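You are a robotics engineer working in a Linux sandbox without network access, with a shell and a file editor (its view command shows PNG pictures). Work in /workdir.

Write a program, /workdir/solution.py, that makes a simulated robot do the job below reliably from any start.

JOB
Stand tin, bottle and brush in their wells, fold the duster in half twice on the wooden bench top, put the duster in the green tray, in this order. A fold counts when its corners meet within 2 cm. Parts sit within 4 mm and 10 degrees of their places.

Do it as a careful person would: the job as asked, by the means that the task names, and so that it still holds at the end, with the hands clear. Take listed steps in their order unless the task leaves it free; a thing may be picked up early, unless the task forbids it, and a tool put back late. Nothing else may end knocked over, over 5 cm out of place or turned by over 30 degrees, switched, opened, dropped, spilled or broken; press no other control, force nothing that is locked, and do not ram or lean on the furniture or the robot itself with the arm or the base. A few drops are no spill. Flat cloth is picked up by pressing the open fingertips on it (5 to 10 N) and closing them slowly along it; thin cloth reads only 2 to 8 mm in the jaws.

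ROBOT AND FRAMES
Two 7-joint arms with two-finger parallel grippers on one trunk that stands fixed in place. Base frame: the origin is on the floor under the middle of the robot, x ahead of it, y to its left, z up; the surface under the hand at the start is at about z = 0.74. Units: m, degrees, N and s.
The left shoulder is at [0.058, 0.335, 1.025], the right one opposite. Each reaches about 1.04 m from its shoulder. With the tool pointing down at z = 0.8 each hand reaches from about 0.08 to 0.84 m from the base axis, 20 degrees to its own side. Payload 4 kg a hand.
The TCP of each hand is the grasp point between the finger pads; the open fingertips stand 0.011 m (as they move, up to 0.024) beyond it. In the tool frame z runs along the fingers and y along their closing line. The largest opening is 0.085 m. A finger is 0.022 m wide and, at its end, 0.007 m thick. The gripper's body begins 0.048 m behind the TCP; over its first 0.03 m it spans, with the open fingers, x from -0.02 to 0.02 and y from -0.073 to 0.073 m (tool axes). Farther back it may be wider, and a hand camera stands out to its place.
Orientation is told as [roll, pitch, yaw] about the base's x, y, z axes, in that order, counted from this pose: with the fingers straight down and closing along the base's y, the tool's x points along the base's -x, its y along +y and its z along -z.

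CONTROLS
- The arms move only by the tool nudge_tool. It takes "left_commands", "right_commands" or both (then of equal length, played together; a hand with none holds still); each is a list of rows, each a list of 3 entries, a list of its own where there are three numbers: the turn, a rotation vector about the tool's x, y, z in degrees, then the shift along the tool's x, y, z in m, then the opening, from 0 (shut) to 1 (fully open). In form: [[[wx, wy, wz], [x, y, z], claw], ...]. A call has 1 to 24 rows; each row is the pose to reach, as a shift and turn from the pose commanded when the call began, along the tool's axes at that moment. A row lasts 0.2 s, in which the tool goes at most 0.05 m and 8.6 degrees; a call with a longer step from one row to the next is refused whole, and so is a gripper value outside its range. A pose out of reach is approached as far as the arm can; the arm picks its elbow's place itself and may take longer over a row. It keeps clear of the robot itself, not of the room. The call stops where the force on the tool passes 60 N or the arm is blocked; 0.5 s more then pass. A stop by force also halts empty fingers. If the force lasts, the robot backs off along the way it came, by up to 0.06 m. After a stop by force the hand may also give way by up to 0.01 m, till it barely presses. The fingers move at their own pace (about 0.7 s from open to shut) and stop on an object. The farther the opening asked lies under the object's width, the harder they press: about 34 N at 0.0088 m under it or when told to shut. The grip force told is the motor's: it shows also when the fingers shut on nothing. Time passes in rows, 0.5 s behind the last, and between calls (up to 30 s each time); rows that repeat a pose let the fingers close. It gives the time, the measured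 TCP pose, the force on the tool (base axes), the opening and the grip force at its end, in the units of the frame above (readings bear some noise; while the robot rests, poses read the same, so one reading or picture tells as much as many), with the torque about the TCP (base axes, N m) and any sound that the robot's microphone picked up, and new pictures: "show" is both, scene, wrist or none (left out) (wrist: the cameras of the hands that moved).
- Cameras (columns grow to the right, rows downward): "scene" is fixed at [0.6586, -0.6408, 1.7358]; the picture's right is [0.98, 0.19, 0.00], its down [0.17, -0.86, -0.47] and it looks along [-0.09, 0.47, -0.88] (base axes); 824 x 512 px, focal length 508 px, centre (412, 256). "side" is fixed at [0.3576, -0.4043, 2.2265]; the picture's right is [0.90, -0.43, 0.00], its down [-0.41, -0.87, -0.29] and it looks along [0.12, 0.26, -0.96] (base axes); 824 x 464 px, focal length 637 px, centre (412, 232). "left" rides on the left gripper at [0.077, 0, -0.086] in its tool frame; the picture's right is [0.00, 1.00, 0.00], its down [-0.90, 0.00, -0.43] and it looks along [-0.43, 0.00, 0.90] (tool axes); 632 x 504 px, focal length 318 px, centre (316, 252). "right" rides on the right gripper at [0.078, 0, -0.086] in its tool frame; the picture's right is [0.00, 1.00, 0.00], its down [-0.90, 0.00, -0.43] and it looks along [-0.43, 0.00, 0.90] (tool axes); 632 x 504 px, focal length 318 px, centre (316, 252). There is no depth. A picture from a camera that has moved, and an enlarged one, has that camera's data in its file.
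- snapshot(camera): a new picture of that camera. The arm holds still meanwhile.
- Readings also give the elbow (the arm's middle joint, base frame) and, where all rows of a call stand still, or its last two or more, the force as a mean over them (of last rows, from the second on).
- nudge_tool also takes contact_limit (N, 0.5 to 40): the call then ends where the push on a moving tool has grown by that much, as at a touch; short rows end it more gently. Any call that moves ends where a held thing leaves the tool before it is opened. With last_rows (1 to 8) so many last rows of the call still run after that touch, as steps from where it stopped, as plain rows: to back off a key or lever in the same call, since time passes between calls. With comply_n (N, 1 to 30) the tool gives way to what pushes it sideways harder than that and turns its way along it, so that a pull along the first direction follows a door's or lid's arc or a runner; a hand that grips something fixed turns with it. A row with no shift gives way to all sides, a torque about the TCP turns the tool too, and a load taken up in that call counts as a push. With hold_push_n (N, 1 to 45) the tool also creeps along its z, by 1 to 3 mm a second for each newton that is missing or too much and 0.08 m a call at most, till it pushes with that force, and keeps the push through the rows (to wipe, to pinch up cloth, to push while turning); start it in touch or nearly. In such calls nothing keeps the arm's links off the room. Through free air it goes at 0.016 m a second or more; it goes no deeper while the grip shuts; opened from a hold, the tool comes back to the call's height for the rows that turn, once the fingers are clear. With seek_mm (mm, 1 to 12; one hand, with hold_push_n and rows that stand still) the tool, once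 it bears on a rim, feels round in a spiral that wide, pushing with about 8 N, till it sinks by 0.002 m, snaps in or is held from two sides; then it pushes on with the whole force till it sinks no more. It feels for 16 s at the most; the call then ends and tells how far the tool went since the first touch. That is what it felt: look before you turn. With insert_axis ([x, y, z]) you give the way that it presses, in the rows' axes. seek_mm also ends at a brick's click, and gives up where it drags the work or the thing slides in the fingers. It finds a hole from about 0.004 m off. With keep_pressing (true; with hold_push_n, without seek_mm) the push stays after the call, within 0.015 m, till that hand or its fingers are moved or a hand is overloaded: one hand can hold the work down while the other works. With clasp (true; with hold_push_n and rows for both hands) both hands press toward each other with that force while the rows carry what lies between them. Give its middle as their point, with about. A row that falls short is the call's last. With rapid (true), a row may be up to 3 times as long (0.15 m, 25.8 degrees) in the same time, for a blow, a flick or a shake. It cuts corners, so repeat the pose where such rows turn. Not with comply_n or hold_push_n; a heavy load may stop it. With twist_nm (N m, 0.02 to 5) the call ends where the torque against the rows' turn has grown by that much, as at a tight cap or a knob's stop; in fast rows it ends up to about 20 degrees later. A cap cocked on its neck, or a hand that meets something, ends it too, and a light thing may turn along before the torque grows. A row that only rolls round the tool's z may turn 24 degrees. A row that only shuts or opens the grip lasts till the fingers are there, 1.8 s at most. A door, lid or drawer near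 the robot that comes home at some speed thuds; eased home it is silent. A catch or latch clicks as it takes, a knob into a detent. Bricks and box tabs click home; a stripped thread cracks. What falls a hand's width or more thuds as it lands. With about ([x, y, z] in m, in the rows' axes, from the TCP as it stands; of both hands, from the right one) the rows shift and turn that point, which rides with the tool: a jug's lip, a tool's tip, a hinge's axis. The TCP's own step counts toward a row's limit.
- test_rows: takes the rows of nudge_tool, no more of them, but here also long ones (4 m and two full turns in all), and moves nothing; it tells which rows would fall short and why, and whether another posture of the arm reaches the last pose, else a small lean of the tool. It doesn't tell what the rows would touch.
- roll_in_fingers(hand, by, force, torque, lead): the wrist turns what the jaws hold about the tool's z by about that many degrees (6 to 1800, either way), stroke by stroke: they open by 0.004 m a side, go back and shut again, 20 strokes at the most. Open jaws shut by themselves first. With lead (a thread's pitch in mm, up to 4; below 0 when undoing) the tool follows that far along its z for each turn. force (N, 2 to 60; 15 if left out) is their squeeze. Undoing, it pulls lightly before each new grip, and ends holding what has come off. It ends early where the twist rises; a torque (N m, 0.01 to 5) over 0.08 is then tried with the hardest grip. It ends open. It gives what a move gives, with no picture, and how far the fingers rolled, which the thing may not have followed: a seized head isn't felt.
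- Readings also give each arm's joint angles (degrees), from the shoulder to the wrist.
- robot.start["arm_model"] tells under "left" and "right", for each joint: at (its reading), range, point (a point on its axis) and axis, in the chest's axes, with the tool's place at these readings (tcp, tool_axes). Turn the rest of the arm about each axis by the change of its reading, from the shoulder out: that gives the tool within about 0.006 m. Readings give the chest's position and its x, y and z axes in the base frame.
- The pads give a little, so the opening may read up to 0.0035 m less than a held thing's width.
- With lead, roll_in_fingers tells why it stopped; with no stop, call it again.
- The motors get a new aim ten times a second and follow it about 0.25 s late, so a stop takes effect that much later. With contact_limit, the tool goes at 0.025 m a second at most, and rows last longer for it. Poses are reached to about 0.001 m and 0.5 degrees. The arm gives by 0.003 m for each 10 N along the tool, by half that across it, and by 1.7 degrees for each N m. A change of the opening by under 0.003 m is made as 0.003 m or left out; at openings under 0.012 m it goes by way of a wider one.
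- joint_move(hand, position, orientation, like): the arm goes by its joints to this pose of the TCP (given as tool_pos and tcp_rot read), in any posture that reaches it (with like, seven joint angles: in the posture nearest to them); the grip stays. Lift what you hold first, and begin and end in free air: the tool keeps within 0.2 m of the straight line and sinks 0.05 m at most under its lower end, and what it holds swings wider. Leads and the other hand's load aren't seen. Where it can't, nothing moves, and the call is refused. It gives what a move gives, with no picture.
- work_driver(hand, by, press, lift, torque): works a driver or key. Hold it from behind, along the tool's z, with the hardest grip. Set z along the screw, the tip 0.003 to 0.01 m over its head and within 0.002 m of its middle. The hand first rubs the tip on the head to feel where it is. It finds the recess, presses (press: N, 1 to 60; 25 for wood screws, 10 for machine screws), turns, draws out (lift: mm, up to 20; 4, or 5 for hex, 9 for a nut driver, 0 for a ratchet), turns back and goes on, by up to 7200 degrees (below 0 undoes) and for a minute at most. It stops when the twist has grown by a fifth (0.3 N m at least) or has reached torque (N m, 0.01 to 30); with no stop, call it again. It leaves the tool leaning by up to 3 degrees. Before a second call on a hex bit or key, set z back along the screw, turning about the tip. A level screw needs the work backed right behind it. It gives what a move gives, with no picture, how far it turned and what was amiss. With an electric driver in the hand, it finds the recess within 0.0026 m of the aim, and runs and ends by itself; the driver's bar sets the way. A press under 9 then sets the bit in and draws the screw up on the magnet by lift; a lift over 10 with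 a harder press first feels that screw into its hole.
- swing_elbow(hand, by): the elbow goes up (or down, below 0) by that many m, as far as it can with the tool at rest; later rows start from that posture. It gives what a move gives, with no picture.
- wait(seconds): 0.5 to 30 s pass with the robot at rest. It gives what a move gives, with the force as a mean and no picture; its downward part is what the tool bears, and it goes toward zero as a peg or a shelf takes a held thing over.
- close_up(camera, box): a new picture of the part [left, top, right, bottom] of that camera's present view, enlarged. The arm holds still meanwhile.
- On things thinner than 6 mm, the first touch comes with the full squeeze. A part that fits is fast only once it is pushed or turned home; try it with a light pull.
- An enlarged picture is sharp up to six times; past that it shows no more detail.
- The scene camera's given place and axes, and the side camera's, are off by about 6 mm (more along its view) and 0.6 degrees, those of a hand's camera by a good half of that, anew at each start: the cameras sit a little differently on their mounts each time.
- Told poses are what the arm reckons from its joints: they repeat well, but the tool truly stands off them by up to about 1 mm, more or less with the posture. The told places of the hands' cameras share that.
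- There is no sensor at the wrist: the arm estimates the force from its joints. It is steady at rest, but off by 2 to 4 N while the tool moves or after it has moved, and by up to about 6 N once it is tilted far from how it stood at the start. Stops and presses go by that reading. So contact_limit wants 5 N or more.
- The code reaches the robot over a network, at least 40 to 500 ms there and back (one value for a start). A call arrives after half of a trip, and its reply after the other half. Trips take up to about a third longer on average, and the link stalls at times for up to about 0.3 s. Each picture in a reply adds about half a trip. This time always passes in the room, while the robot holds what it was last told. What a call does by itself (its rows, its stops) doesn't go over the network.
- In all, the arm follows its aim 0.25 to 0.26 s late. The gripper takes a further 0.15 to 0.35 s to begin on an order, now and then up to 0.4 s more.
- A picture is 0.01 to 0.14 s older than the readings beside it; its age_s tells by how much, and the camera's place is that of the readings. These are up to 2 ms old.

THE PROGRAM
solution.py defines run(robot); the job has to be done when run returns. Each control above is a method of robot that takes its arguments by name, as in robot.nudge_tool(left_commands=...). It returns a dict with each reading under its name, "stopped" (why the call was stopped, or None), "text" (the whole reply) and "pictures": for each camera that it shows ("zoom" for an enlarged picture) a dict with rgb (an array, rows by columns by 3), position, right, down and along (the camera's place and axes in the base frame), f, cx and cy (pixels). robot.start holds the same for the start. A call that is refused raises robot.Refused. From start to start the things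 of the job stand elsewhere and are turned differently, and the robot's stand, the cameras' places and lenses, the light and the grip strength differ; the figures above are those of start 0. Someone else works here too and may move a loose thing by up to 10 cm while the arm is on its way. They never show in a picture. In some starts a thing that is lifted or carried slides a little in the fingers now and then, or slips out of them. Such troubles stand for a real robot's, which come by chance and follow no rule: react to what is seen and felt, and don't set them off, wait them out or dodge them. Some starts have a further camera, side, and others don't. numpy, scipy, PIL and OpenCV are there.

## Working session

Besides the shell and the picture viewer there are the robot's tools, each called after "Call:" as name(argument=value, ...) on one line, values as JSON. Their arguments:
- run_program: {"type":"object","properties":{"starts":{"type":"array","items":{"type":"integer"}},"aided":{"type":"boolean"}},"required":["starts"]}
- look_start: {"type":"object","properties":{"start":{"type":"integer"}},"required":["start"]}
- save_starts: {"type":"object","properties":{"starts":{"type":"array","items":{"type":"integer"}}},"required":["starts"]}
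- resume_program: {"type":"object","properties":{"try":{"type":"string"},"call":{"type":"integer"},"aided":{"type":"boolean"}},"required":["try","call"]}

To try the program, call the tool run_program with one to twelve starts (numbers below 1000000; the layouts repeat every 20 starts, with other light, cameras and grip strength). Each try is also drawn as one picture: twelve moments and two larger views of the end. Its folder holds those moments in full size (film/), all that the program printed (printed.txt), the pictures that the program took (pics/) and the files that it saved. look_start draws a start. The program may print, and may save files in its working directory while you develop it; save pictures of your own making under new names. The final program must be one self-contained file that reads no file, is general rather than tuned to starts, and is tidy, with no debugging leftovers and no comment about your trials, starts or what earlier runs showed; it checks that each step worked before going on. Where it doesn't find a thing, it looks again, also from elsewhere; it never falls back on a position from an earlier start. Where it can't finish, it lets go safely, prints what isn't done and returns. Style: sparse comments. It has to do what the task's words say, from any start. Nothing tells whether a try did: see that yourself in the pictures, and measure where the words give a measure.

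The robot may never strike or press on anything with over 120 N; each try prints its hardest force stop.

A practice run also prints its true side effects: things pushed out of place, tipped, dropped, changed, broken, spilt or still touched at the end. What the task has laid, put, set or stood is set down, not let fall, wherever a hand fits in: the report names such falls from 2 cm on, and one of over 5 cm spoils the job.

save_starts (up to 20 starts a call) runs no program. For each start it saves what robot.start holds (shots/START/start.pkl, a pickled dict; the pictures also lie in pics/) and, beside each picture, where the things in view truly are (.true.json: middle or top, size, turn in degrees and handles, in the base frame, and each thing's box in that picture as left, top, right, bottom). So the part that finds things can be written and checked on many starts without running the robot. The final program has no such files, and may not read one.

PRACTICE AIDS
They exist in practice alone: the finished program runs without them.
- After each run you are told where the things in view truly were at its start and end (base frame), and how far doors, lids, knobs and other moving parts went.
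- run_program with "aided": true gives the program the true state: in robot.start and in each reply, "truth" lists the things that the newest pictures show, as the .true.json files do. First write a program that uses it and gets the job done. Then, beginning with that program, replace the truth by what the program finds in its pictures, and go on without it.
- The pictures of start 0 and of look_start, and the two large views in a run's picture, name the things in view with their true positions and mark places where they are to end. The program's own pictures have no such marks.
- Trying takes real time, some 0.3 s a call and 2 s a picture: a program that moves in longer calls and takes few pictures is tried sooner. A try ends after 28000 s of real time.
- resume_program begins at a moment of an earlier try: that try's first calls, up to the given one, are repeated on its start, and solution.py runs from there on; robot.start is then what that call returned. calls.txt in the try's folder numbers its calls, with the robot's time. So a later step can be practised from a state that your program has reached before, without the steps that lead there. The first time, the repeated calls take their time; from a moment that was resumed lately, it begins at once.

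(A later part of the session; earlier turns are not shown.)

Call:
run_program(starts=[420,421,424,426,427,422,430,433,435,436,437,438], aided=true)

```text
start 420: the program ran to its end; ended at 242 s after 136 calls; force stops 0; side effects: none; picture: runs/050_start420/film.png
truly, at the start (base frame, m): green tray middle [0.648, -0.282, 0.752], turned 2.0 degrees; polish tin middle [0.59, 0.267, 0.758], turned 67.0 degrees; oil bottle middle [0.762, 0.12, 0.789], turned -82.0 degrees; track brush middle [0.734, 0.186, 0.783], turned 8.0 degrees; duster middle [0.59, 0.01, 0.742], its own corners [[0.415, 0.149, 0.741], [0.448, -0.161, 0.741], [0.765, -0.126, 0.742], [0.73, 0.169, 0.741]], 98% lying open; wooden bench top top [0.611, -0.075, 0.74], turned 90.0 degrees; green tray top [0.608, -0.284, 0.744], turned 2.0 degrees; guide block middle [0.595, 0.405, 0.751], turned -90.0 degrees
truly, at the end (base frame, m): green tray middle [0.648, -0.281, 0.752], turned 2.0 degrees; polish tin middle [0.753, -0.338, 0.762], turned 68.0 degrees; oil bottle middle [0.75, -0.267, 0.793], turned -80.0 degrees; track brush middle [0.748, -0.208, 0.787], turned -79.0 degrees; duster middle [0.604, -0.277, 0.748], its own corners [[0.523, -0.205, 0.75], [0.526, -0.21, 0.745], [0.532, -0.197, 0.747], [0.534, -0.197, 0.749]], 27% lying open; wooden bench top top [0.611, -0.075, 0.74], turned 90.0 degrees; green tray top [0.608, -0.283, 0.744], turned 2.0 degrees; dust seal middle [0.49, 0.575, 0.752], turned -90.0 degrees; sash roller middle [0.57, 0.575, 0.758], turned -90.0 degrees; sash roller middle [0.57, 0.49, 0.758], turned -90.0 degrees; roller rail middle [0.455, 0.775, 0.762], turned -90.0 degrees; guide block middle [0.595, 0.405, 0.751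], turned -90.0 degrees; sash stile middle [0.665, 0.565, 0.8], turned -180.0 degrees; sash stile middle [0.665, 0.48, 0.8], turned -180.0 degrees; guide block middle [0.665, 0.405, 0.751], turned -90.0 degrees; rivet carton middle [0.61, -0.56, 0.748], turned 0.0 degrees
truly, parts that move: brown card box inner wall turns from 90 (shut) to 0 (open) degrees: -0 at the start, -0 to -0 on the way, -0 at the end; brown card box left front ear turns from 90 (shut) to 0 (open) degrees: -0 at the start, -0 to -0 on the way, -0 at the end; brown card box wall top turns from 90 (shut) to 0 (open) degrees: -0 at the start, -0 to -0 on the way, -0 at the end; brown card box right front ear turns from 90 (shut) to 0 (open) degrees: -0 at the start, -0 to -0 on the way, -0 at the end; brown card box front wall turns from 90 (shut) to 0 (open) degrees: -0 at the start, -0 to -0 on the way, -0 at the end; brown card box right side turns from 90 (shut) to 0 (open) degrees: 0 at the start, 0 to 0 on the way, 0 at the end

start 421: the program ran to its end; ended at 260 s after 144 calls; force stops 0; side effects: none; picture: runs/050_start421/film.png
truly, at the start (base frame, m): green tray middle [0.468, -0.291, 0.752], turned -12.0 degrees; polish tin middle [0.59, 0.321, 0.758], turned 74.0 degrees; oil bottle middle [0.46, 0.262, 0.789], turned 43.0 degrees; track brush middle [0.657, 0.092, 0.783], turned 143.0 degrees; duster middle [0.44, 0.06, 0.742], its own corners [[0.265, 0.199, 0.741], [0.298, -0.111, 0.741], [0.615, -0.076, 0.742], [0.579, 0.22, 0.741]], 98% lying open; wooden bench top top [0.462, -0.025, 0.74], turned 90.0 degrees; green tray top [0.429, -0.283, 0.744], turned -12.0 degrees; rivet carton middle [0.46, -0.51, 0.748], turned 0.0 degrees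; guide block middle [0.515, 0.455, 0.751], turned -90.0 degrees; guide block middle [0.445, 0.455, 0.751], turned -90.0 degrees; roller carton middle [0.325, -0.51, 0.75], turned 0.0 degrees; sash stile middle [0.515, 0.53, 0.8], turned -180.0 degrees
truly, at the end (base frame, m): green tray middle [0.468, -0.293, 0.752], turned -12.0 degrees; polish tin middle [0.555, -0.375, 0.762], turned 71.0 degrees; oil bottle middle [0.57, -0.304, 0.793], turned 40.0 degrees; track brush middle [0.581, -0.246, 0.787], turned 71.0 degrees; duster middle [0.424, -0.281, 0.747], its own corners [[0.36, -0.193, 0.75], [0.365, -0.194, 0.745], [0.367, -0.191, 0.746], [0.369, -0.191, 0.749]], 27% lying open; wooden bench top top [0.462, -0.025, 0.74], turned 90.0 degrees; green tray top [0.429, -0.285, 0.744], turned -12.0 degrees; dust seal middle [0.34, 0.625, 0.752], turned -90.0 degrees; sash roller middle [0.42, 0.54, 0.758], turned -90.0 degrees; sash roller middle [0.42, 0.625, 0.758], turned -90.0 degrees; sash stile middle [0.515, 0.53, 0.8], turned -180.0 degrees; sash stile middle [0.515, 0.615, 0.8], turned -180.0 degrees; guide block middle [0.445, 0.455, 0.751], turned -90.0 degrees; guide block middle [0.515, 0.455, 0.751], turned -90.0 degrees; roller rail middle [0.305, 0.825, 0.762], turned -90.0 degrees; roller carton middle [0.325, -0.51, 0.75], turned 0.0 degrees
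truly, parts that move: brown card box inner wall turns from 90 (shut) to 0 (open) degrees: -0 at the start, -0 to -0 on the way, -0 at the end; brown card box wall top turns from 90 (shut) to 0 (open) degrees: -0 at the start, -0 to -0 on the way, -0 at the end; brown card box right front ear turns from 90 (shut) to 0 (open) degrees: -0 at the start, -0 to -0 on the way, -0 at the end; brown card box front wall turns from 90 (shut) to 0 (open) degrees: -0 at the start, -0 to -0 on the way, -0 at the end; brown card box left front ear turns from 90 (shut) to 0 (open) degrees: -0 at the start, -0 to -0 on the way, -0 at the end; brown card box right side turns from 90 (shut) to 0 (open) degrees: 0 at the start, 0 to 0 on the way, 0 at the end

start 424: the program ran to its end; ended at 200 s after 132 calls; force stops 0; side effects: none; picture: runs/050_start424/film.png
truly, at the start (base frame, m): green tray middle [0.568, -0.292, 0.752], turned -13.0 degrees; polish tin middle [0.636, 0.297, 0.758], turned 44.0 degrees; oil bottle middle [0.748, 0.117, 0.789], turned 124.0 degrees; track brush middle [0.395, 0.236, 0.783], turned -50.0 degrees; duster middle [0.54, 0.06, 0.742], its own corners [[0.365, 0.199, 0.741], [0.398, -0.111, 0.741], [0.715, -0.076, 0.742], [0.68, 0.219, 0.741]], 98% lying open; wooden bench top top [0.561, -0.025, 0.74], turned 90.0 degrees; green tray top [0.529, -0.283, 0.744], turned -13.0 degrees; guide block middle [0.545, 0.455, 0.751], turned -90.0 degrees; guide block middle [0.615, 0.455, 0.751], turned -90.0 degrees; sash stile middle [0.615, 0.53, 0.8], turned -180.0 degrees
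truly, at the end (base frame, m): green tray middle [0.562, -0.301, 0.752], turned -12.0 degrees; polish tin middle [0.649, -0.383, 0.762], turned 42.0 degrees; oil bottle middle [0.663, -0.313, 0.793], turned 124.0 degrees; track brush middle [0.676, -0.254, 0.787], turned -54.0 degrees; duster middle [0.519, -0.286, 0.747], its own corners [[0.457, -0.197, 0.75], [0.462, -0.199, 0.745], [0.466, -0.192, 0.746], [0.47, -0.193, 0.749]], 27% lying open; wooden bench top top [0.561, -0.025, 0.74], turned 90.0 degrees; green tray top [0.523, -0.293, 0.744], turned -12.0 degrees; dust seal middle [0.44, 0.625, 0.752], turned -90.0 degrees; sash roller middle [0.52, 0.54, 0.758], turned -90.0 degrees; sash roller middle [0.52, 0.625, 0.758], turned -90.0 degrees; guide block middle [0.545, 0.455, 0.751], turned -90.0 degrees; sash stile middle [0.615, 0.53, 0.8], turned -180.0 degrees; sash stile middle [0.615, 0.615, 0.8], turned -180.0 degrees; roller rail middle [0.405, 0.825, 0.762], turned -90.0 degrees; guide block middle [0.615, 0.455, 0.751], turned -90.0 degrees; roller carton middle [0.425, -0.51, 0.75], turned 0.0 degrees
truly, parts that move: brown card box inner wall turns from 90 (shut) to 0 (open) degrees: -0 at the start, -0 to -0 on the way, -0 at the end; brown card box wall top turns from 90 (shut) to 0 (open) degrees: -0 at the start, -0 to -0 on the way, -0 at the end; brown card box left front ear turns from 90 (shut) to 0 (open) degrees: -0 at the start, -0 to -0 on the way, -0 at the end; brown card box front wall turns from 90 (shut) to 0 (open) degrees: -0 at the start, -0 to -0 on the way, -0 at the end; brown card box right front ear turns from 90 (shut) to 0 (open) degrees: -0 at the start, -0 to -0 on the way, -0 at the end

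start 426: the program ran to its end; ended at 258 s after 128 calls; force stops 0; side effects: none; picture: runs/050_start426/film.png
truly, at the start (base frame, m): green tray middle [0.604, -0.266, 0.752], turned 81.0 degrees; polish tin middle [0.722, 0.236, 0.758], turned 105.0 degrees; oil bottle middle [0.44, 0.272, 0.789], turned -83.0 degrees; track brush middle [0.608, 0.289, 0.783], turned 14.0 degrees; duster middle [0.54, 0.06, 0.742], its own corners [[0.365, 0.199, 0.741], [0.398, -0.111, 0.741], [0.715, -0.076, 0.742], [0.679, 0.22, 0.741]], 98% lying open; wooden bench top top [0.562, -0.025, 0.74], turned 90.0 degrees; green tray top [0.598, -0.306, 0.744], turned 81.0 degrees; guide block middle [0.545, 0.455, 0.751], turned -90.0 degrees; guide block middle [0.615, 0.455, 0.751], turned -90.0 degrees; sash stile middle [0.615, 0.53, 0.8], turned -180.0 degrees; sash roller middle [0.52, 0.54, 0.758], turned -90.0 degrees; rivet carton middle [0.56, -0.51, 0.748], turned 0.0 degrees; roller carton middle [0.425, -0.51, 0.75], turned 0.0 degrees; sash stile middle [0.615, 0.615, 0.8], turned -180.0 degrees
truly, at the end (base frame, m): green tray middle [0.605, -0.267, 0.752], turned 81.0 degrees; polish tin middle [0.683, -0.175, 0.762], turned 107.0 degrees; oil bottle middle [0.612, -0.164, 0.793], turned -103.0 degrees; track brush middle [0.552, -0.154, 0.787], turned 13.0 degrees; duster middle [0.596, -0.306, 0.748], its own corners [[0.509, -0.37, 0.75], [0.515, -0.37, 0.745], [0.506, -0.365, 0.746], [0.507, -0.36, 0.749]], 26% lying open; wooden bench top top [0.562, -0.025, 0.74], turned 90.0 degrees; green tray top [0.599, -0.306, 0.744], turned 81.0 degrees; dust seal middle [0.44, 0.625, 0.752], turned -90.0 degrees; sash roller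 middle [0.52, 0.54, 0.758], turned -90.0 degrees; sash roller middle [0.52, 0.625, 0.758], turned -90.0 degrees; guide block middle [0.545, 0.455, 0.751], turned -90.0 degrees; sash stile middle [0.615, 0.53, 0.8], turned -180.0 degrees; sash stile middle [0.615, 0.615, 0.8], turned -180.0 degrees; roller rail middle [0.405, 0.825, 0.762], turned -90.0 degrees; guide block middle [0.615, 0.455, 0.751], turned -90.0 degrees; rivet carton middle [0.56, -0.51, 0.748], turned 0.0 degrees
truly, parts that move: brown card box right front ear turns from 90 (shut) to 0 (open) degrees: -0 at the start, -0 to -0 on the way, -0 at the end; brown card box inner wall turns from 90 (shut) to 0 (open) degrees: -0 at the start, -0 to -0 on the way, -0 at the end; brown card box wall top turns from 90 (shut) to 0 (open) degrees: -0 at the start, -0 to -0 on the way, -0 at the end; brown card box front wall turns from 90 (shut) to 0 (open) degrees: -0 at the start, -0 to -0 on the way, -0 at the end; brown card box right side turns from 90 (shut) to 0 (open) degrees: 0 at the start, 0 to 0 on the way, 0 at the end

start 427: the program ran to its end; ended at 218 s after 133 calls; force stops 0; side effects: none; picture: runs/050_start427/film.png
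truly, at the start (base frame, m): green tray middle [0.504, -0.207, 0.752], turned 28.0 degrees; polish tin middle [0.669, 0.391, 0.758], turned -16.0 degrees; oil bottle middle [0.511, 0.344, 0.789], turned 26.0 degrees; track brush middle [0.587, 0.393, 0.783], turned -108.0 degrees; duster middle [0.49, 0.16, 0.742], its own corners [[0.315, 0.299, 0.741], [0.348, -0.011, 0.741], [0.665, 0.024, 0.742], [0.63, 0.319, 0.741]], 98% lying open; wooden bench top top [0.511, 0.075, 0.74], turned 90.0 degrees; green tray top [0.469, -0.226, 0.744], turned 28.0 degrees; guide block middle [0.495, 0.555, 0.751], turned -90.0 degrees; guide block middle [0.565, 0.555, 0.751], turned -90.0 degrees; sash stile middle [0.565, 0.63, 0.8], turned -180.0 degrees; rivet carton middle [0.51, -0.41, 0.748], turned 0.0 degrees; roller carton middle [0.375, -0.41, 0.75], turned 0.0 degrees; sash roller middle [0.47, 0.64, 0.758], turned -90.0 degrees
truly, at the end (base frame, m): green tray middle [0.503, -0.205, 0.752], turned 29.0 degrees; polish tin middle [0.623, -0.211, 0.762], turned -15.0 degrees; oil bottle middle [0.587, -0.147, 0.793], turned 30.0 degrees; track brush middle [0.56, -0.094, 0.787], turned -146.0 degrees; duster middle [0.466, -0.219, 0.747], its own corners [[0.362, -0.187, 0.75], [0.365, -0.191, 0.745], [0.365, -0.181, 0.746], [0.37, -0.179, 0.749]], 27% lying open; wooden bench top top [0.511, 0.075, 0.74], turned 90.0 degrees; green tray top [0.468, -0.225, 0.744], turned 29.0 degrees; sash roller middle [0.47, 0.64, 0.758], turned -90.0 degrees; guide block middle [0.495, 0.555, 0.751], turned -90.0 degrees; dust seal middle [0.39, 0.725, 0.752], turned -90.0 degrees; sash stile middle [0.565, 0.63, 0.8], turned -180.0 degrees; sash roller middle [0.47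, 0.725, 0.758], turned -90.0 degrees; guide block middle [0.565, 0.555, 0.751], turned -90.0 degrees; sash stile middle [0.565, 0.715, 0.8], turned -180.0 degrees; roller carton middle [0.375, -0.41, 0.75], turned 0.0 degrees; rivet carton middle [0.51, -0.41, 0.748], turned 0.0 degrees
truly, parts that move: brown card box right front ear turns from 90 (shut) to 0 (open) degrees: -0 at the start, -0 to -0 on the way, -0 at the end; brown card box wall top turns from 90 (shut) to 0 (open) degrees: -0 at the start, -0 to -0 on the way, -0 at the end; brown card box inner wall turns from 90 (shut) to 0 (open) degrees: -0 at the start, -0 to -0 on the way, -0 at the end; brown card box front wall turns from 90 (shut) to 0 (open) degrees: -0 at the start, -0 to -0 on the way, -0 at the end; brown card box right side turns from 90 (shut) to 0 (open) degrees: 0 at the start, 0 to 0 on the way, 0 at the end; brown card box left front ear turns from 90 (shut) to 0 (open) degrees: -0 at the start, -0 to -0 on the way, -0 at the end

start 422: the program ran to its end; ended at 217 s after 133 calls; force stops 0; side effects: none; picture: runs/050_start422/film.png
truly, at the start (base frame, m): green tray middle [0.455, -0.293, 0.752], turned 175.0 degrees; polish tin middle [0.625, 0.127, 0.758], turned 172.0 degrees; oil bottle middle [0.592, 0.285, 0.789], turned 160.0 degrees; track brush middle [0.447, 0.225, 0.783], turned -116.0 degrees; duster middle [0.44, 0.01, 0.742], its own corners [[0.265, 0.149, 0.741], [0.298, -0.161, 0.741], [0.615, -0.126, 0.742], [0.58, 0.169, 0.741]], 98% lying open; wooden bench top top [0.461, -0.075, 0.74], turned 90.0 degrees; green tray top [0.495, -0.297, 0.744], turned 175.0 degrees; guide block middle [0.515, 0.405, 0.751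], turned -90.0 degrees; guide block middle [0.445, 0.405, 0.751], turned -90.0 degrees; sash stile middle [0.515, 0.48, 0.8], turned -180.0 degrees; sash roller middle [0.42, 0.49, 0.758], turned -90.0 degrees; rivet carton middle [0.46, -0.56, 0.748], turned 0.0 degrees; sash stile middle [0.515, 0.565, 0.8], turned -180.0 degrees; roller carton middle [0.325, -0.56, 0.75], turned 0.0 degrees; sash roller middle [0.42, 0.575, 0.758], turned -90.0 degrees
truly, at the end (base frame, m): green tray middle [0.456, -0.292, 0.752], turned 175.0 degrees; polish tin middle [0.36, -0.221, 0.762], turned -136.0 degrees; oil bottle middle [0.354, -0.292, 0.793], turned -162.0 degrees; track brush middle [0.348, -0.352, 0.787], turned -116.0 degrees; duster middle [0.493, -0.293, 0.748], its own corners [[0.42, -0.212, 0.75], [0.421, -0.217, 0.745], [0.424, -0.211, 0.746], [0.43, -0.21, 0.749]], 26% lying open; wooden bench top top [0.461, -0.075, 0.74], turned 90.0 degrees; green tray top [0.496, -0.296, 0.744], turned 175.0 degrees; dust seal middle [0.34, 0.575, 0.752], turned -90.0 degrees; sash roller middle [0.42, 0.575, 0.758], turned -90.0 degrees; sash roller middle [0.42, 0.49, 0.758], turned -90.0 degrees; sash stile middle [0.515, 0.565, 0.8], turned -180.0 degrees; sash stile middle [0.515, 0.48, 0.8], turned -180.0 degrees; guide block middle [0.445, 0.405, 0.751], turned -90.0 degrees; roller rail middle [0.305, 0.775, 0.762], turned -90.0 degrees; guide block middle [0.515, 0.405, 0.751], turned -90.0 degrees; rivet carton middle [0.46, -0.56, 0.748], turned 0.0 degrees
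truly, parts that move: brown card box inner wall turns from 90 (shut) to 0 (open) degrees: -0 at the start, -0 to -0 on the way, -0 at the end; brown card box wall top turns from 90 (shut) to 0 (open) degrees: -0 at the start, -0 to -0 on the way, -0 at the end; brown card box front wall turns from 90 (shut) to 0 (open) degrees: -0 at the start, -0 to -0 on the way, -0 at the end; brown card box left front ear turns from 90 (shut) to 0 (open) degrees: -0 at the start, -0 to -0 on the way, -0 at the end; brown card box right side turns from 90 (shut) to 0 (open) degrees: 0 at the start, 0 to 0 on the way, 0 at the end; brown card box left side turns from 90 (shut) to 0 (open) degrees: 0 at the start, 0 to 0 on the way, 0 at the end

start 430: the program ran to its end; ended at 292 s after 180 calls; force stops 0; side effects: none; picture: runs/050_start430/film.png
truly, at the start (base frame, m): green tray middle [0.505, -0.244, 0.752], turned -115.0 degrees; polish tin middle [0.597, 0.314, 0.758], turned -12.0 degrees; oil bottle middle [0.414, 0.282, 0.789], turned 178.0 degrees; track brush middle [0.536, 0.379, 0.783], turned -32.0 degrees; duster middle [0.49, 0.11, 0.742], its own corners [[0.315, 0.249, 0.741], [0.348, -0.061, 0.741], [0.665, -0.026, 0.742], [0.63, 0.269, 0.741]], 98% lying open; wooden bench top top [0.511, 0.025, 0.74], turned 90.0 degrees; green tray top [0.522, -0.208, 0.744], turned -115.0 degrees; guide block middle [0.495, 0.505, 0.751], turned -90.0 degrees; guide block middle [0.565, 0.505, 0.751], turned -90.0 degrees; sash stile middle [0.565, 0.58, 0.8], turned -180.0 degrees; sash roller middle [0.47, 0.59, 0.758], turned -90.0 degrees; sash stile middle [0.565, 0.665, 0.8], turned -180.0 degrees; rivet carton middle [0.51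, -0.46, 0.748], turned 0.0 degrees; sash roller middle [0.47, 0.675, 0.758], turned -90.0 degrees; roller carton middle [0.375, -0.46, 0.75], turned 0.0 degrees; dust seal middle [0.39, 0.675, 0.752], turned -90.0 degrees
truly, at the end (base frame, m): green tray middle [0.505, -0.243, 0.752], turned -115.0 degrees; polish tin middle [0.406, -0.308, 0.762], turned 2.0 degrees; oil bottle middle [0.471, -0.339, 0.793], turned 146.0 degrees; track brush middle [0.525, -0.365, 0.787], turned -42.0 degrees; duster middle [0.518, -0.209, 0.748], its own corners [[0.415, -0.244, 0.75], [0.418, -0.241, 0.745], [0.415, -0.236, 0.746], [0.415, -0.234, 0.749]], 28% lying open; wooden bench top top [0.511, 0.025, 0.74], turned 90.0 degrees; green tray top [0.522, -0.207, 0.744], turned -115.0 degrees; dust seal middle [0.39, 0.675, 0.752], turned -90.0 degrees; sash roller middle [0.47, 0.59, 0.758], turned -90.0 degrees; guide block middle [0.495, 0.505, 0.751], turned -90.0 degrees; sash roller middle [0.47, 0.675, 0.758], turned -90.0 degrees; sash stile middle [0.565, 0.58, 0.8], turned -180.0 degrees; sash stile middle [0.565, 0.665, 0.8], turned -180.0 degrees; guide block middle [0.565, 0.505, 0.751], turned -90.0 degrees; roller rail middle [0.355, 0.875, 0.762], turned -90.0 degrees; rivet carton middle [0.51, -0.46, 0.748], turned 0.0 degrees
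truly, parts that move: brown card box inner wall turns from 90 (shut) to 0 (open) degrees: -0 at the start, -0 to -0 on the way, -0 at the end; brown card box wall top turns from 90 (shut) to 0 (open) degrees: -0 at the start, -0 to -0 on the way, -0 at the end; brown card box right front ear turns from 90 (shut) to 0 (open) degrees: -0 at the start, -0 to -0 on the way, -0 at the end; brown card box front wall turns from 90 (shut) to 0 (open) degrees: -0 at the start, -0 to -0 on the way, -0 at the end; brown card box right side turns from 90 (shut) to 0 (open) degrees: 0 at the start, 0 to 0 on the way, 0 at the end; brown card box left front ear turns from 90 (shut) to 0 (open) degrees: -0 at the start, -0 to -0 on the way, -0 at the end

start 433: the program ran to its end; ended at 245 s after 138 calls; force stops 0; side effects: none; picture: runs/050_start433/film.png
truly, at the start (base frame, m): green tray middle [0.567, -0.299, 0.752], turned 78.0 degrees; polish tin middle [0.674, 0.293, 0.758], turned 12.0 degrees; oil bottle middle [0.547, 0.247, 0.79], turned -115.0 degrees; track brush middle [0.611, 0.325, 0.783], turned -131.0 degrees; duster middle [0.528, 0.087, 0.742], its own corners [[0.355, 0.224, 0.741], [0.388, -0.082, 0.741], [0.701, -0.049, 0.742], [0.669, 0.243, 0.741]], 96% lying open; wooden bench top top [0.562, -0.025, 0.74], turned 90.0 degrees; green tray top [0.559, -0.338, 0.744], turned 78.0 degrees; guide block middle [0.545, 0.455, 0.751], turned -90.0 degrees; guide block middle [0.615, 0.455, 0.751], turned -90.0 degrees; sash stile middle [0.615, 0.53, 0.8], turned -180.0 degrees; sash roller middle [0.52, 0.54, 0.758], turned -90.0 degrees; rivet carton middle [0.56, -0.51, 0.748], turned 0.0 degrees
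truly, at the end (base frame, m): green tray middle [0.567, -0.3, 0.752], turned 78.0 degrees; polish tin middle [0.649, -0.213, 0.762], turned -90.0 degrees; oil bottle middle [0.578, -0.198, 0.793], turned -132.0 degrees; track brush middle [0.519, -0.187, 0.787], turned -132.0 degrees; duster middle [0.556, -0.342, 0.748], its own corners [[0.464, -0.401, 0.749], [0.47, -0.401, 0.745], [0.464, -0.394, 0.747], [0.464, -0.392, 0.749]], 27% lying open; wooden bench top top [0.562, -0.025, 0.74], turned 90.0 degrees; green tray top [0.559, -0.339, 0.744], turned 78.0 degrees; dust seal middle [0.44, 0.625, 0.752], turned -90.0 degrees; sash roller middle [0.52, 0.54, 0.758], turned -90.0 degrees; sash roller middle [0.52, 0.625, 0.758], turned -90.0 degrees; guide block middle [0.545, 0.455, 0.751], turned -90.0 degrees; sash stile middle [0.615, 0.53, 0.8], turned -180.0 degrees; sash stile middle [0.615, 0.615, 0.8], turned -180.0 degrees; roller rail middle [0.405, 0.825, 0.762], turned -90.0 degrees; rivet carton middle [0.56, -0.51, 0.748], turned 0.0 degrees; guide block middle [0.615, 0.455, 0.751], turned -90.0 degrees
truly, parts that move: brown card box right front ear turns from 90 (shut) to 0 (open) degrees: -0 at the start, -0 to -0 on the way, -0 at the end; brown card box inner wall turns from 90 (shut) to 0 (open) degrees: -0 at the start, -0 to -0 on the way, -0 at the end; brown card box wall top turns from 90 (shut) to 0 (open) degrees: -0 at the start, -0 to -0 on the way, -0 at the end; brown card box front wall turns from 90 (shut) to 0 (open) degrees: -0 at the start, -0 to -0 on the way, -0 at the end; brown card box right side turns from 90 (shut) to 0 (open) degrees: 0 at the start, 0 to 0 on the way, 0 at the end; brown card box left front ear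 turns from 90 (shut) to 0 (open) degrees: -0 at the start, -0 to -0 on the way, -0 at the end

start 435: the program ran to its end; ended at 153 s after 92 calls; force stops 0; side effects: none; picture: runs/050_start435/film.png
truly, at the start (base frame, m): green tray middle [0.416, -0.207, 0.752], turned 16.0 degrees; polish tin middle [0.652, 0.248, 0.758], turned -96.0 degrees; oil bottle middle [0.379, 0.352, 0.789], turned 154.0 degrees; track brush middle [0.467, 0.287, 0.783], turned -165.0 degrees; duster middle [0.416, 0.105, 0.742], its own corners [[0.233, 0.234, 0.741], [0.285, -0.075, 0.741], [0.599, -0.02, 0.742], [0.545, 0.273, 0.741]], 98% lying open; wooden bench top top [0.461, 0.025, 0.74], turned 90.0 degrees; green tray top [0.377, -0.218, 0.744], turned 16.0 degrees; guide block middle [0.445, 0.505, 0.751], turned -90.0 degrees; guide block middle [0.515, 0.505, 0.751], turned -90.0 degrees; sash stile middle [0.515, 0.58, 0.8], turned -180.0 degrees; sash roller middle [0.42, 0.59, 0.758], turned -90.0 degrees; rivet carton middle [0.46, -0.46, 0.748], turned 0.0 degrees; sash stile middle [0.515, 0.665, 0.8], turned -180.0 degrees; roller carton middle [0.325, -0.46, 0.75], turned 0.0 degrees
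truly, at the end (base frame, m): green tray middle [0.414, -0.206, 0.752], turned 16.0 degrees; polish tin middle [0.529, -0.237, 0.762], turned -75.0 degrees; oil bottle middle [0.509, -0.167, 0.793], turned 155.0 degrees; track brush middle [0.469, 0.23, 0.784], turned -164.0 degrees; duster middle [0.416, 0.105, 0.742], its own corners [[0.233, 0.234, 0.741], [0.285, -0.075, 0.741], [0.599, -0.02, 0.742], [0.545, 0.273, 0.741]], 98% lying open; wooden bench top top [0.461, 0.025, 0.74], turned 90.0 degrees; green tray top [0.375, -0.217, 0.744], turned 16.0 degrees; sash roller middle [0.42, 0.59, 0.758], turned -90.0 degrees; sash stile middle [0.515, 0.58, 0.8], turned -180.0 degrees; guide block middle [0.445, 0.505, 0.751], turned -90.0 degrees; dust seal middle [0.34, 0.675, 0.752], turned -90.0 degrees; sash roller middle [0.42, 0.675, 0.758], turned -90.0 degrees; sash stile middle [0.515, 0.665, 0.8], turned -180.0 degrees; guide block middle [0.515, 0.505, 0.751], turned -90.0 degrees; roller rail middle [0.305, 0.875, 0.762], turned -90.0 degrees
truly, parts that move: brown card box right front ear turns from 90 (shut) to 0 (open) degrees: -0 at the start, -0 to -0 on the way, -0 at the end; brown card box inner wall turns from 90 (shut) to 0 (open) degrees: -0 at the start, -0 to -0 on the way, -0 at the end; brown card box wall top turns from 90 (shut) to 0 (open) degrees: -0 at the start, -0 to -0 on the way, -0 at the end; brown card box front wall turns from 90 (shut) to 0 (open) degrees: -0 at the start, -0 to -0 on the way, -0 at the end; brown card box right side turns from 90 (shut) to 0 (open) degrees: 0 at the start, 0 to 0 on the way, 0 at the end; brown card box left front ear turns from 90 (shut) to 0 (open) degrees: -0 at the start, -0 to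 -0 on the way, -0 at the end

start 436: the program ran to its end; ended at 358 s after 214 calls; force stops 0; side effects: none; picture: runs/050_start436/film.png
truly, at the start (base frame, m): green tray middle [0.56, -0.395, 0.752], turned -7.0 degrees; polish tin middle [0.482, 0.17, 0.758], turned 33.0 degrees; oil bottle middle [0.736, -0.04, 0.789], turned -109.0 degrees; track brush middle [0.69, 0.156, 0.783], turned -106.0 degrees; duster middle [0.515, -0.06, 0.742], its own corners [[0.331, 0.067, 0.741], [0.386, -0.241, 0.741], [0.699, -0.183, 0.742], [0.643, 0.11, 0.741]], 98% lying open; wooden bench top top [0.562, -0.125, 0.74], turned 90.0 degrees; green tray top [0.521, -0.39, 0.744], turned -7.0 degrees; rivet carton middle [0.56, -0.61, 0.748], turned 0.0 degrees; roller carton middle [0.425, -0.61, 0.75], turned 0.0 degrees; brown card box inner wall middle [0.515, -0.721, 0.741], turned to -0.0 degrees (shut 90.0, open 0.0); guide block middle [0.545, 0.355, 0.751], turned -90.0 degrees; brown card box wall top middle [0.515, -0.75, 0.741], turned to -0.0 degrees (shut 90.0, open 0.0); guide block middle [0.615, 0.355, 0.751], turned -90.0 degrees; brown card box front wall middle [0.515, -0.78, 0.741], turned to -0.0 degrees (shut 90.0, open 0.0); sash stile middle [0.615, 0.43, 0.8], turned -180.0 degrees; brown card box left front ear middle [0.628, -0.781, 0.741], turned to -0.0 degrees (shut 90.0, open 0.0)
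truly, at the end (base frame, m): green tray middle [0.56, -0.397, 0.752], turned -7.0 degrees; polish tin middle [0.653, -0.471, 0.762], turned 43.0 degrees; oil bottle middle [0.662, -0.4, 0.793], turned -109.0 degrees; track brush middle [0.669, -0.341, 0.787], turned 174.0 degrees; duster middle [0.516, -0.39, 0.748], its own corners [[0.44, -0.31, 0.745], [0.449, -0.311, 0.745], [0.454, -0.3, 0.746], [0.466, -0.301, 0.749]], 27% lying open; wooden bench top top [0.562, -0.125, 0.74], turned 90.0 degrees; green tray top [0.52, -0.392, 0.744], turned -7.0 degrees; dust seal middle [0.44, 0.525, 0.752], turned -90.0 degrees; roller rail middle [0.405, 0.725, 0.762], turned -90.0 degrees; sash roller middle [0.52, 0.525, 0.758], turned -90.0 degrees; sash roller middle [0.52, 0.44, 0.758], turned -90.0 degrees; sash stile middle [0.615, 0.515, 0.8], turned -180.0 degrees; sash stile middle [0.615, 0.43, 0.8], turned -180.0 degrees; guide block middle [0.545, 0.355, 0.751], turned -90.0 degrees; roller carton middle [0.425, -0.61, 0.75], turned 0.0 degrees; rivet carton middle [0.56, -0.61, 0.748], turned 0.0 degrees
truly, parts that move: brown card box inner wall turns from 90 (shut) to 0 (open) degrees: -0 at the start, -0 to -0 on the way, -0 at the end; brown card box wall top turns from 90 (shut) to 0 (open) degrees: -0 at the start, -0 to -0 on the way, -0 at the end; brown card box front wall turns from 90 (shut) to 0 (open) degrees: -0 at the start, -0 to -0 on the way, -0 at the end; brown card box left front ear turns from 90 (shut) to 0 (open) degrees: -0 at the start, -0 to -0 on the way, -0 at the end; brown card box right front ear turns from 90 (shut) to 0 (open) degrees: -0 at the start, -0 to -0 on the way, -0 at the end; brown card box right side turns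 from 90 (shut) to 0 (open) degrees: 0 at the start, 0 to 0 on the way, 0 at the end

start 437: the program ran to its end; ended at 288 s after 177 calls; force stops 0; side effects: kb rivets was pushed out of place; picture: runs/050_start437/film.png
truly, at the start (base frame, m): green tray middle [0.533, -0.279, 0.752], turned -21.0 degrees; polish tin middle [0.543, 0.279, 0.758], turned 126.0 degrees; oil bottle middle [0.742, 0.243, 0.789], turned -64.0 degrees; track brush middle [0.638, 0.269, 0.783], turned 138.0 degrees; duster middle [0.54, 0.06, 0.742], its own corners [[0.365, 0.199, 0.741], [0.398, -0.111, 0.741], [0.715, -0.076, 0.742], [0.679, 0.22, 0.741]], 98% lying open; wooden bench top top [0.562, -0.025, 0.74], turned 90.0 degrees; green tray top [0.496, -0.264, 0.744], turned -21.0 degrees; guide block middle [0.545, 0.455, 0.751], turned -90.0 degrees; roller carton middle [0.425, -0.51, 0.75], turned 0.0 degrees; rivet carton middle [0.56, -0.51, 0.748], turned 0.0 degrees; guide block middle [0.615, 0.455, 0.751], turned -90.0 degrees; sash stile middle [0.615, 0.53, 0.8], turned -180.0 degrees; sash roller middle [0.52, 0.54, 0.758], turned -90.0 degrees
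truly, at the end (base frame, m): green tray middle [0.474, -0.39, 0.752], turned -27.0 degrees; polish tin middle [0.538, -0.491, 0.762], turned 128.0 degrees; oil bottle middle [0.57, -0.428, 0.793], turned -32.0 degrees; track brush middle [0.596, -0.374, 0.787], turned 23.0 degrees; duster middle [0.441, -0.371, 0.747], its own corners [[0.41, -0.266, 0.749], [0.409, -0.275, 0.745], [0.411, -0.27, 0.747], [0.414, -0.268, 0.748]], 27% lying open; wooden bench top top [0.562, -0.025, 0.74], turned 90.0 degrees; green tray top [0.438, -0.372, 0.744], turned -27.0 degrees; sash roller middle [0.52, 0.54, 0.758], turned -90.0 degrees; sash roller middle [0.52, 0.625, 0.758], turned -90.0 degrees; guide block middle [0.545, 0.455, 0.751], turned -90.0 degrees; sash stile middle [0.615, 0.53, 0.8], turned -180.0 degrees; sash stile middle [0.615, 0.615, 0.8], turned -180.0 degrees; roller carton middle [0.42, -0.519, 0.75], turned -9.0 degrees; guide block middle [0.615, 0.455, 0.751], turned -90.0 degrees; rivet carton middle [0.529, -0.556, 0.748], turned -27.0 degrees; brown card box inner wall middle [0.515, -0.621, 0.741], turned to -0.0 degrees (shut 90.0, open 0.0)
truly, parts that move: brown card box inner wall turns from 90 (shut) to 0 (open) degrees: -0 at the start, -0 to -0 on the way, -0 at the end; brown card box wall top turns from 90 (shut) to 0 (open) degrees: -0 at the start, -0 to -0 on the way, -0 at the end; brown card box left front ear turns from 90 (shut) to 0 (open) degrees: -0 at the start, -0 to -0 on the way, -0 at the end; brown card box front wall turns from 90 (shut) to 0 (open) degrees: -0 at the start, -0 to -0 on the way, -0 at the end; brown card box right front ear turns from 90 (shut) to 0 (open) degrees: -0 at the start, -0 to -0 on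 the way, -0 at the end

start 438: the program ran to its end; ended at 319 s after 170 calls; force stops 0; side effects: none; picture: runs/050_start438/film.png
truly, at the start (base frame, m): green tray middle [0.589, -0.331, 0.752], turned 150.0 degrees; polish tin middle [0.755, 0.189, 0.758], turned -116.0 degrees; oil bottle middle [0.536, 0.246, 0.789], turned -117.0 degrees; track brush middle [0.731, 0.027, 0.783], turned -98.0 degrees; duster middle [0.54, 0.01, 0.742], its own corners [[0.365, 0.149, 0.741], [0.398, -0.161, 0.741], [0.715, -0.126, 0.742], [0.68, 0.169, 0.741]], 98% lying open; wooden bench top top [0.561, -0.075, 0.74], turned 90.0 degrees; green tray top [0.624, -0.351, 0.744], turned 150.0 degrees; guide block middle [0.545, 0.405, 0.751], turned -90.0 degrees; guide block middle [0.615, 0.405, 0.751], turned -90.0 degrees; sash stile middle [0.615, 0.48, 0.8], turned -180.0 degrees; roller carton middle [0.425, -0.56, 0.75], turned 0.0 degrees; rivet carton middle [0.56, -0.56, 0.748], turned 0.0 degrees; sash roller middle [0.52, 0.49, 0.758], turned -90.0 degrees; sash stile middle [0.615, 0.565, 0.8], turned -180.0 degrees; sash roller middle [0.52, 0.575, 0.758], turned -90.0 degrees
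truly, at the end (base frame, m): green tray middle [0.59, -0.331, 0.752], turned 150.0 degrees; polish tin middle [0.532, -0.227, 0.762], turned -82.0 degrees; oil bottle middle [0.497, -0.29, 0.793], turned -126.0 degrees; track brush middle [0.467, -0.342, 0.787], turned -64.0 degrees; duster middle [0.629, -0.352, 0.748], its own corners [[0.575, -0.25, 0.745], [0.591, -0.263, 0.745], [0.595, -0.259, 0.746], [0.624, -0.237, 0.745]], 30% lying open; wooden bench top top [0.561, -0.075, 0.74], turned 90.0 degrees; green tray top [0.625, -0.351, 0.744], turned 150.0 degrees; dust seal middle [0.44, 0.575, 0.752], turned -90.0 degrees; sash roller middle [0.52, 0.575, 0.758], turned -90.0 degrees; sash roller middle [0.52, 0.49, 0.758], turned -90.0 degrees; roller rail middle [0.405, 0.775, 0.762], turned -90.0 degrees; sash stile middle [0.615, 0.565, 0.8], turned -180.0 degrees; sash stile middle [0.615, 0.48, 0.8], turned -180.0 degrees; guide block middle [0.545, 0.405, 0.751], turned -90.0 degrees; rivet carton middle [0.56, -0.56, 0.748], turned 0.0 degrees; guide block middle [0.615, 0.405, 0.751], turned -90.0 degrees
truly, parts that move: brown card box inner wall turns from 90 (shut) to 0 (open) degrees: -0 at the start, -0 to -0 on the way, -0 at the end; brown card box right front ear turns from 90 (shut) to 0 (open) degrees: -0 at the start, -0 to -0 on the way, -0 at the end; brown card box wall top turns from 90 (shut) to 0 (open) degrees: -0 at the start, -0 to -0 on the way, -0 at the end; brown card box front wall turns from 90 (shut) to 0 (open) degrees: -0 at the start, -0 to -0 on the way, -0 at the end; brown card box right side turns from 90 (shut) to 0 (open) degrees: 0 at the start, 0 to 0 on the way, 0 at the end; brown card box left front ear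 turns from 90 (shut) to 0 (open) degrees: -0 at the start, -0 to -0 on the way, -0 at the end
```

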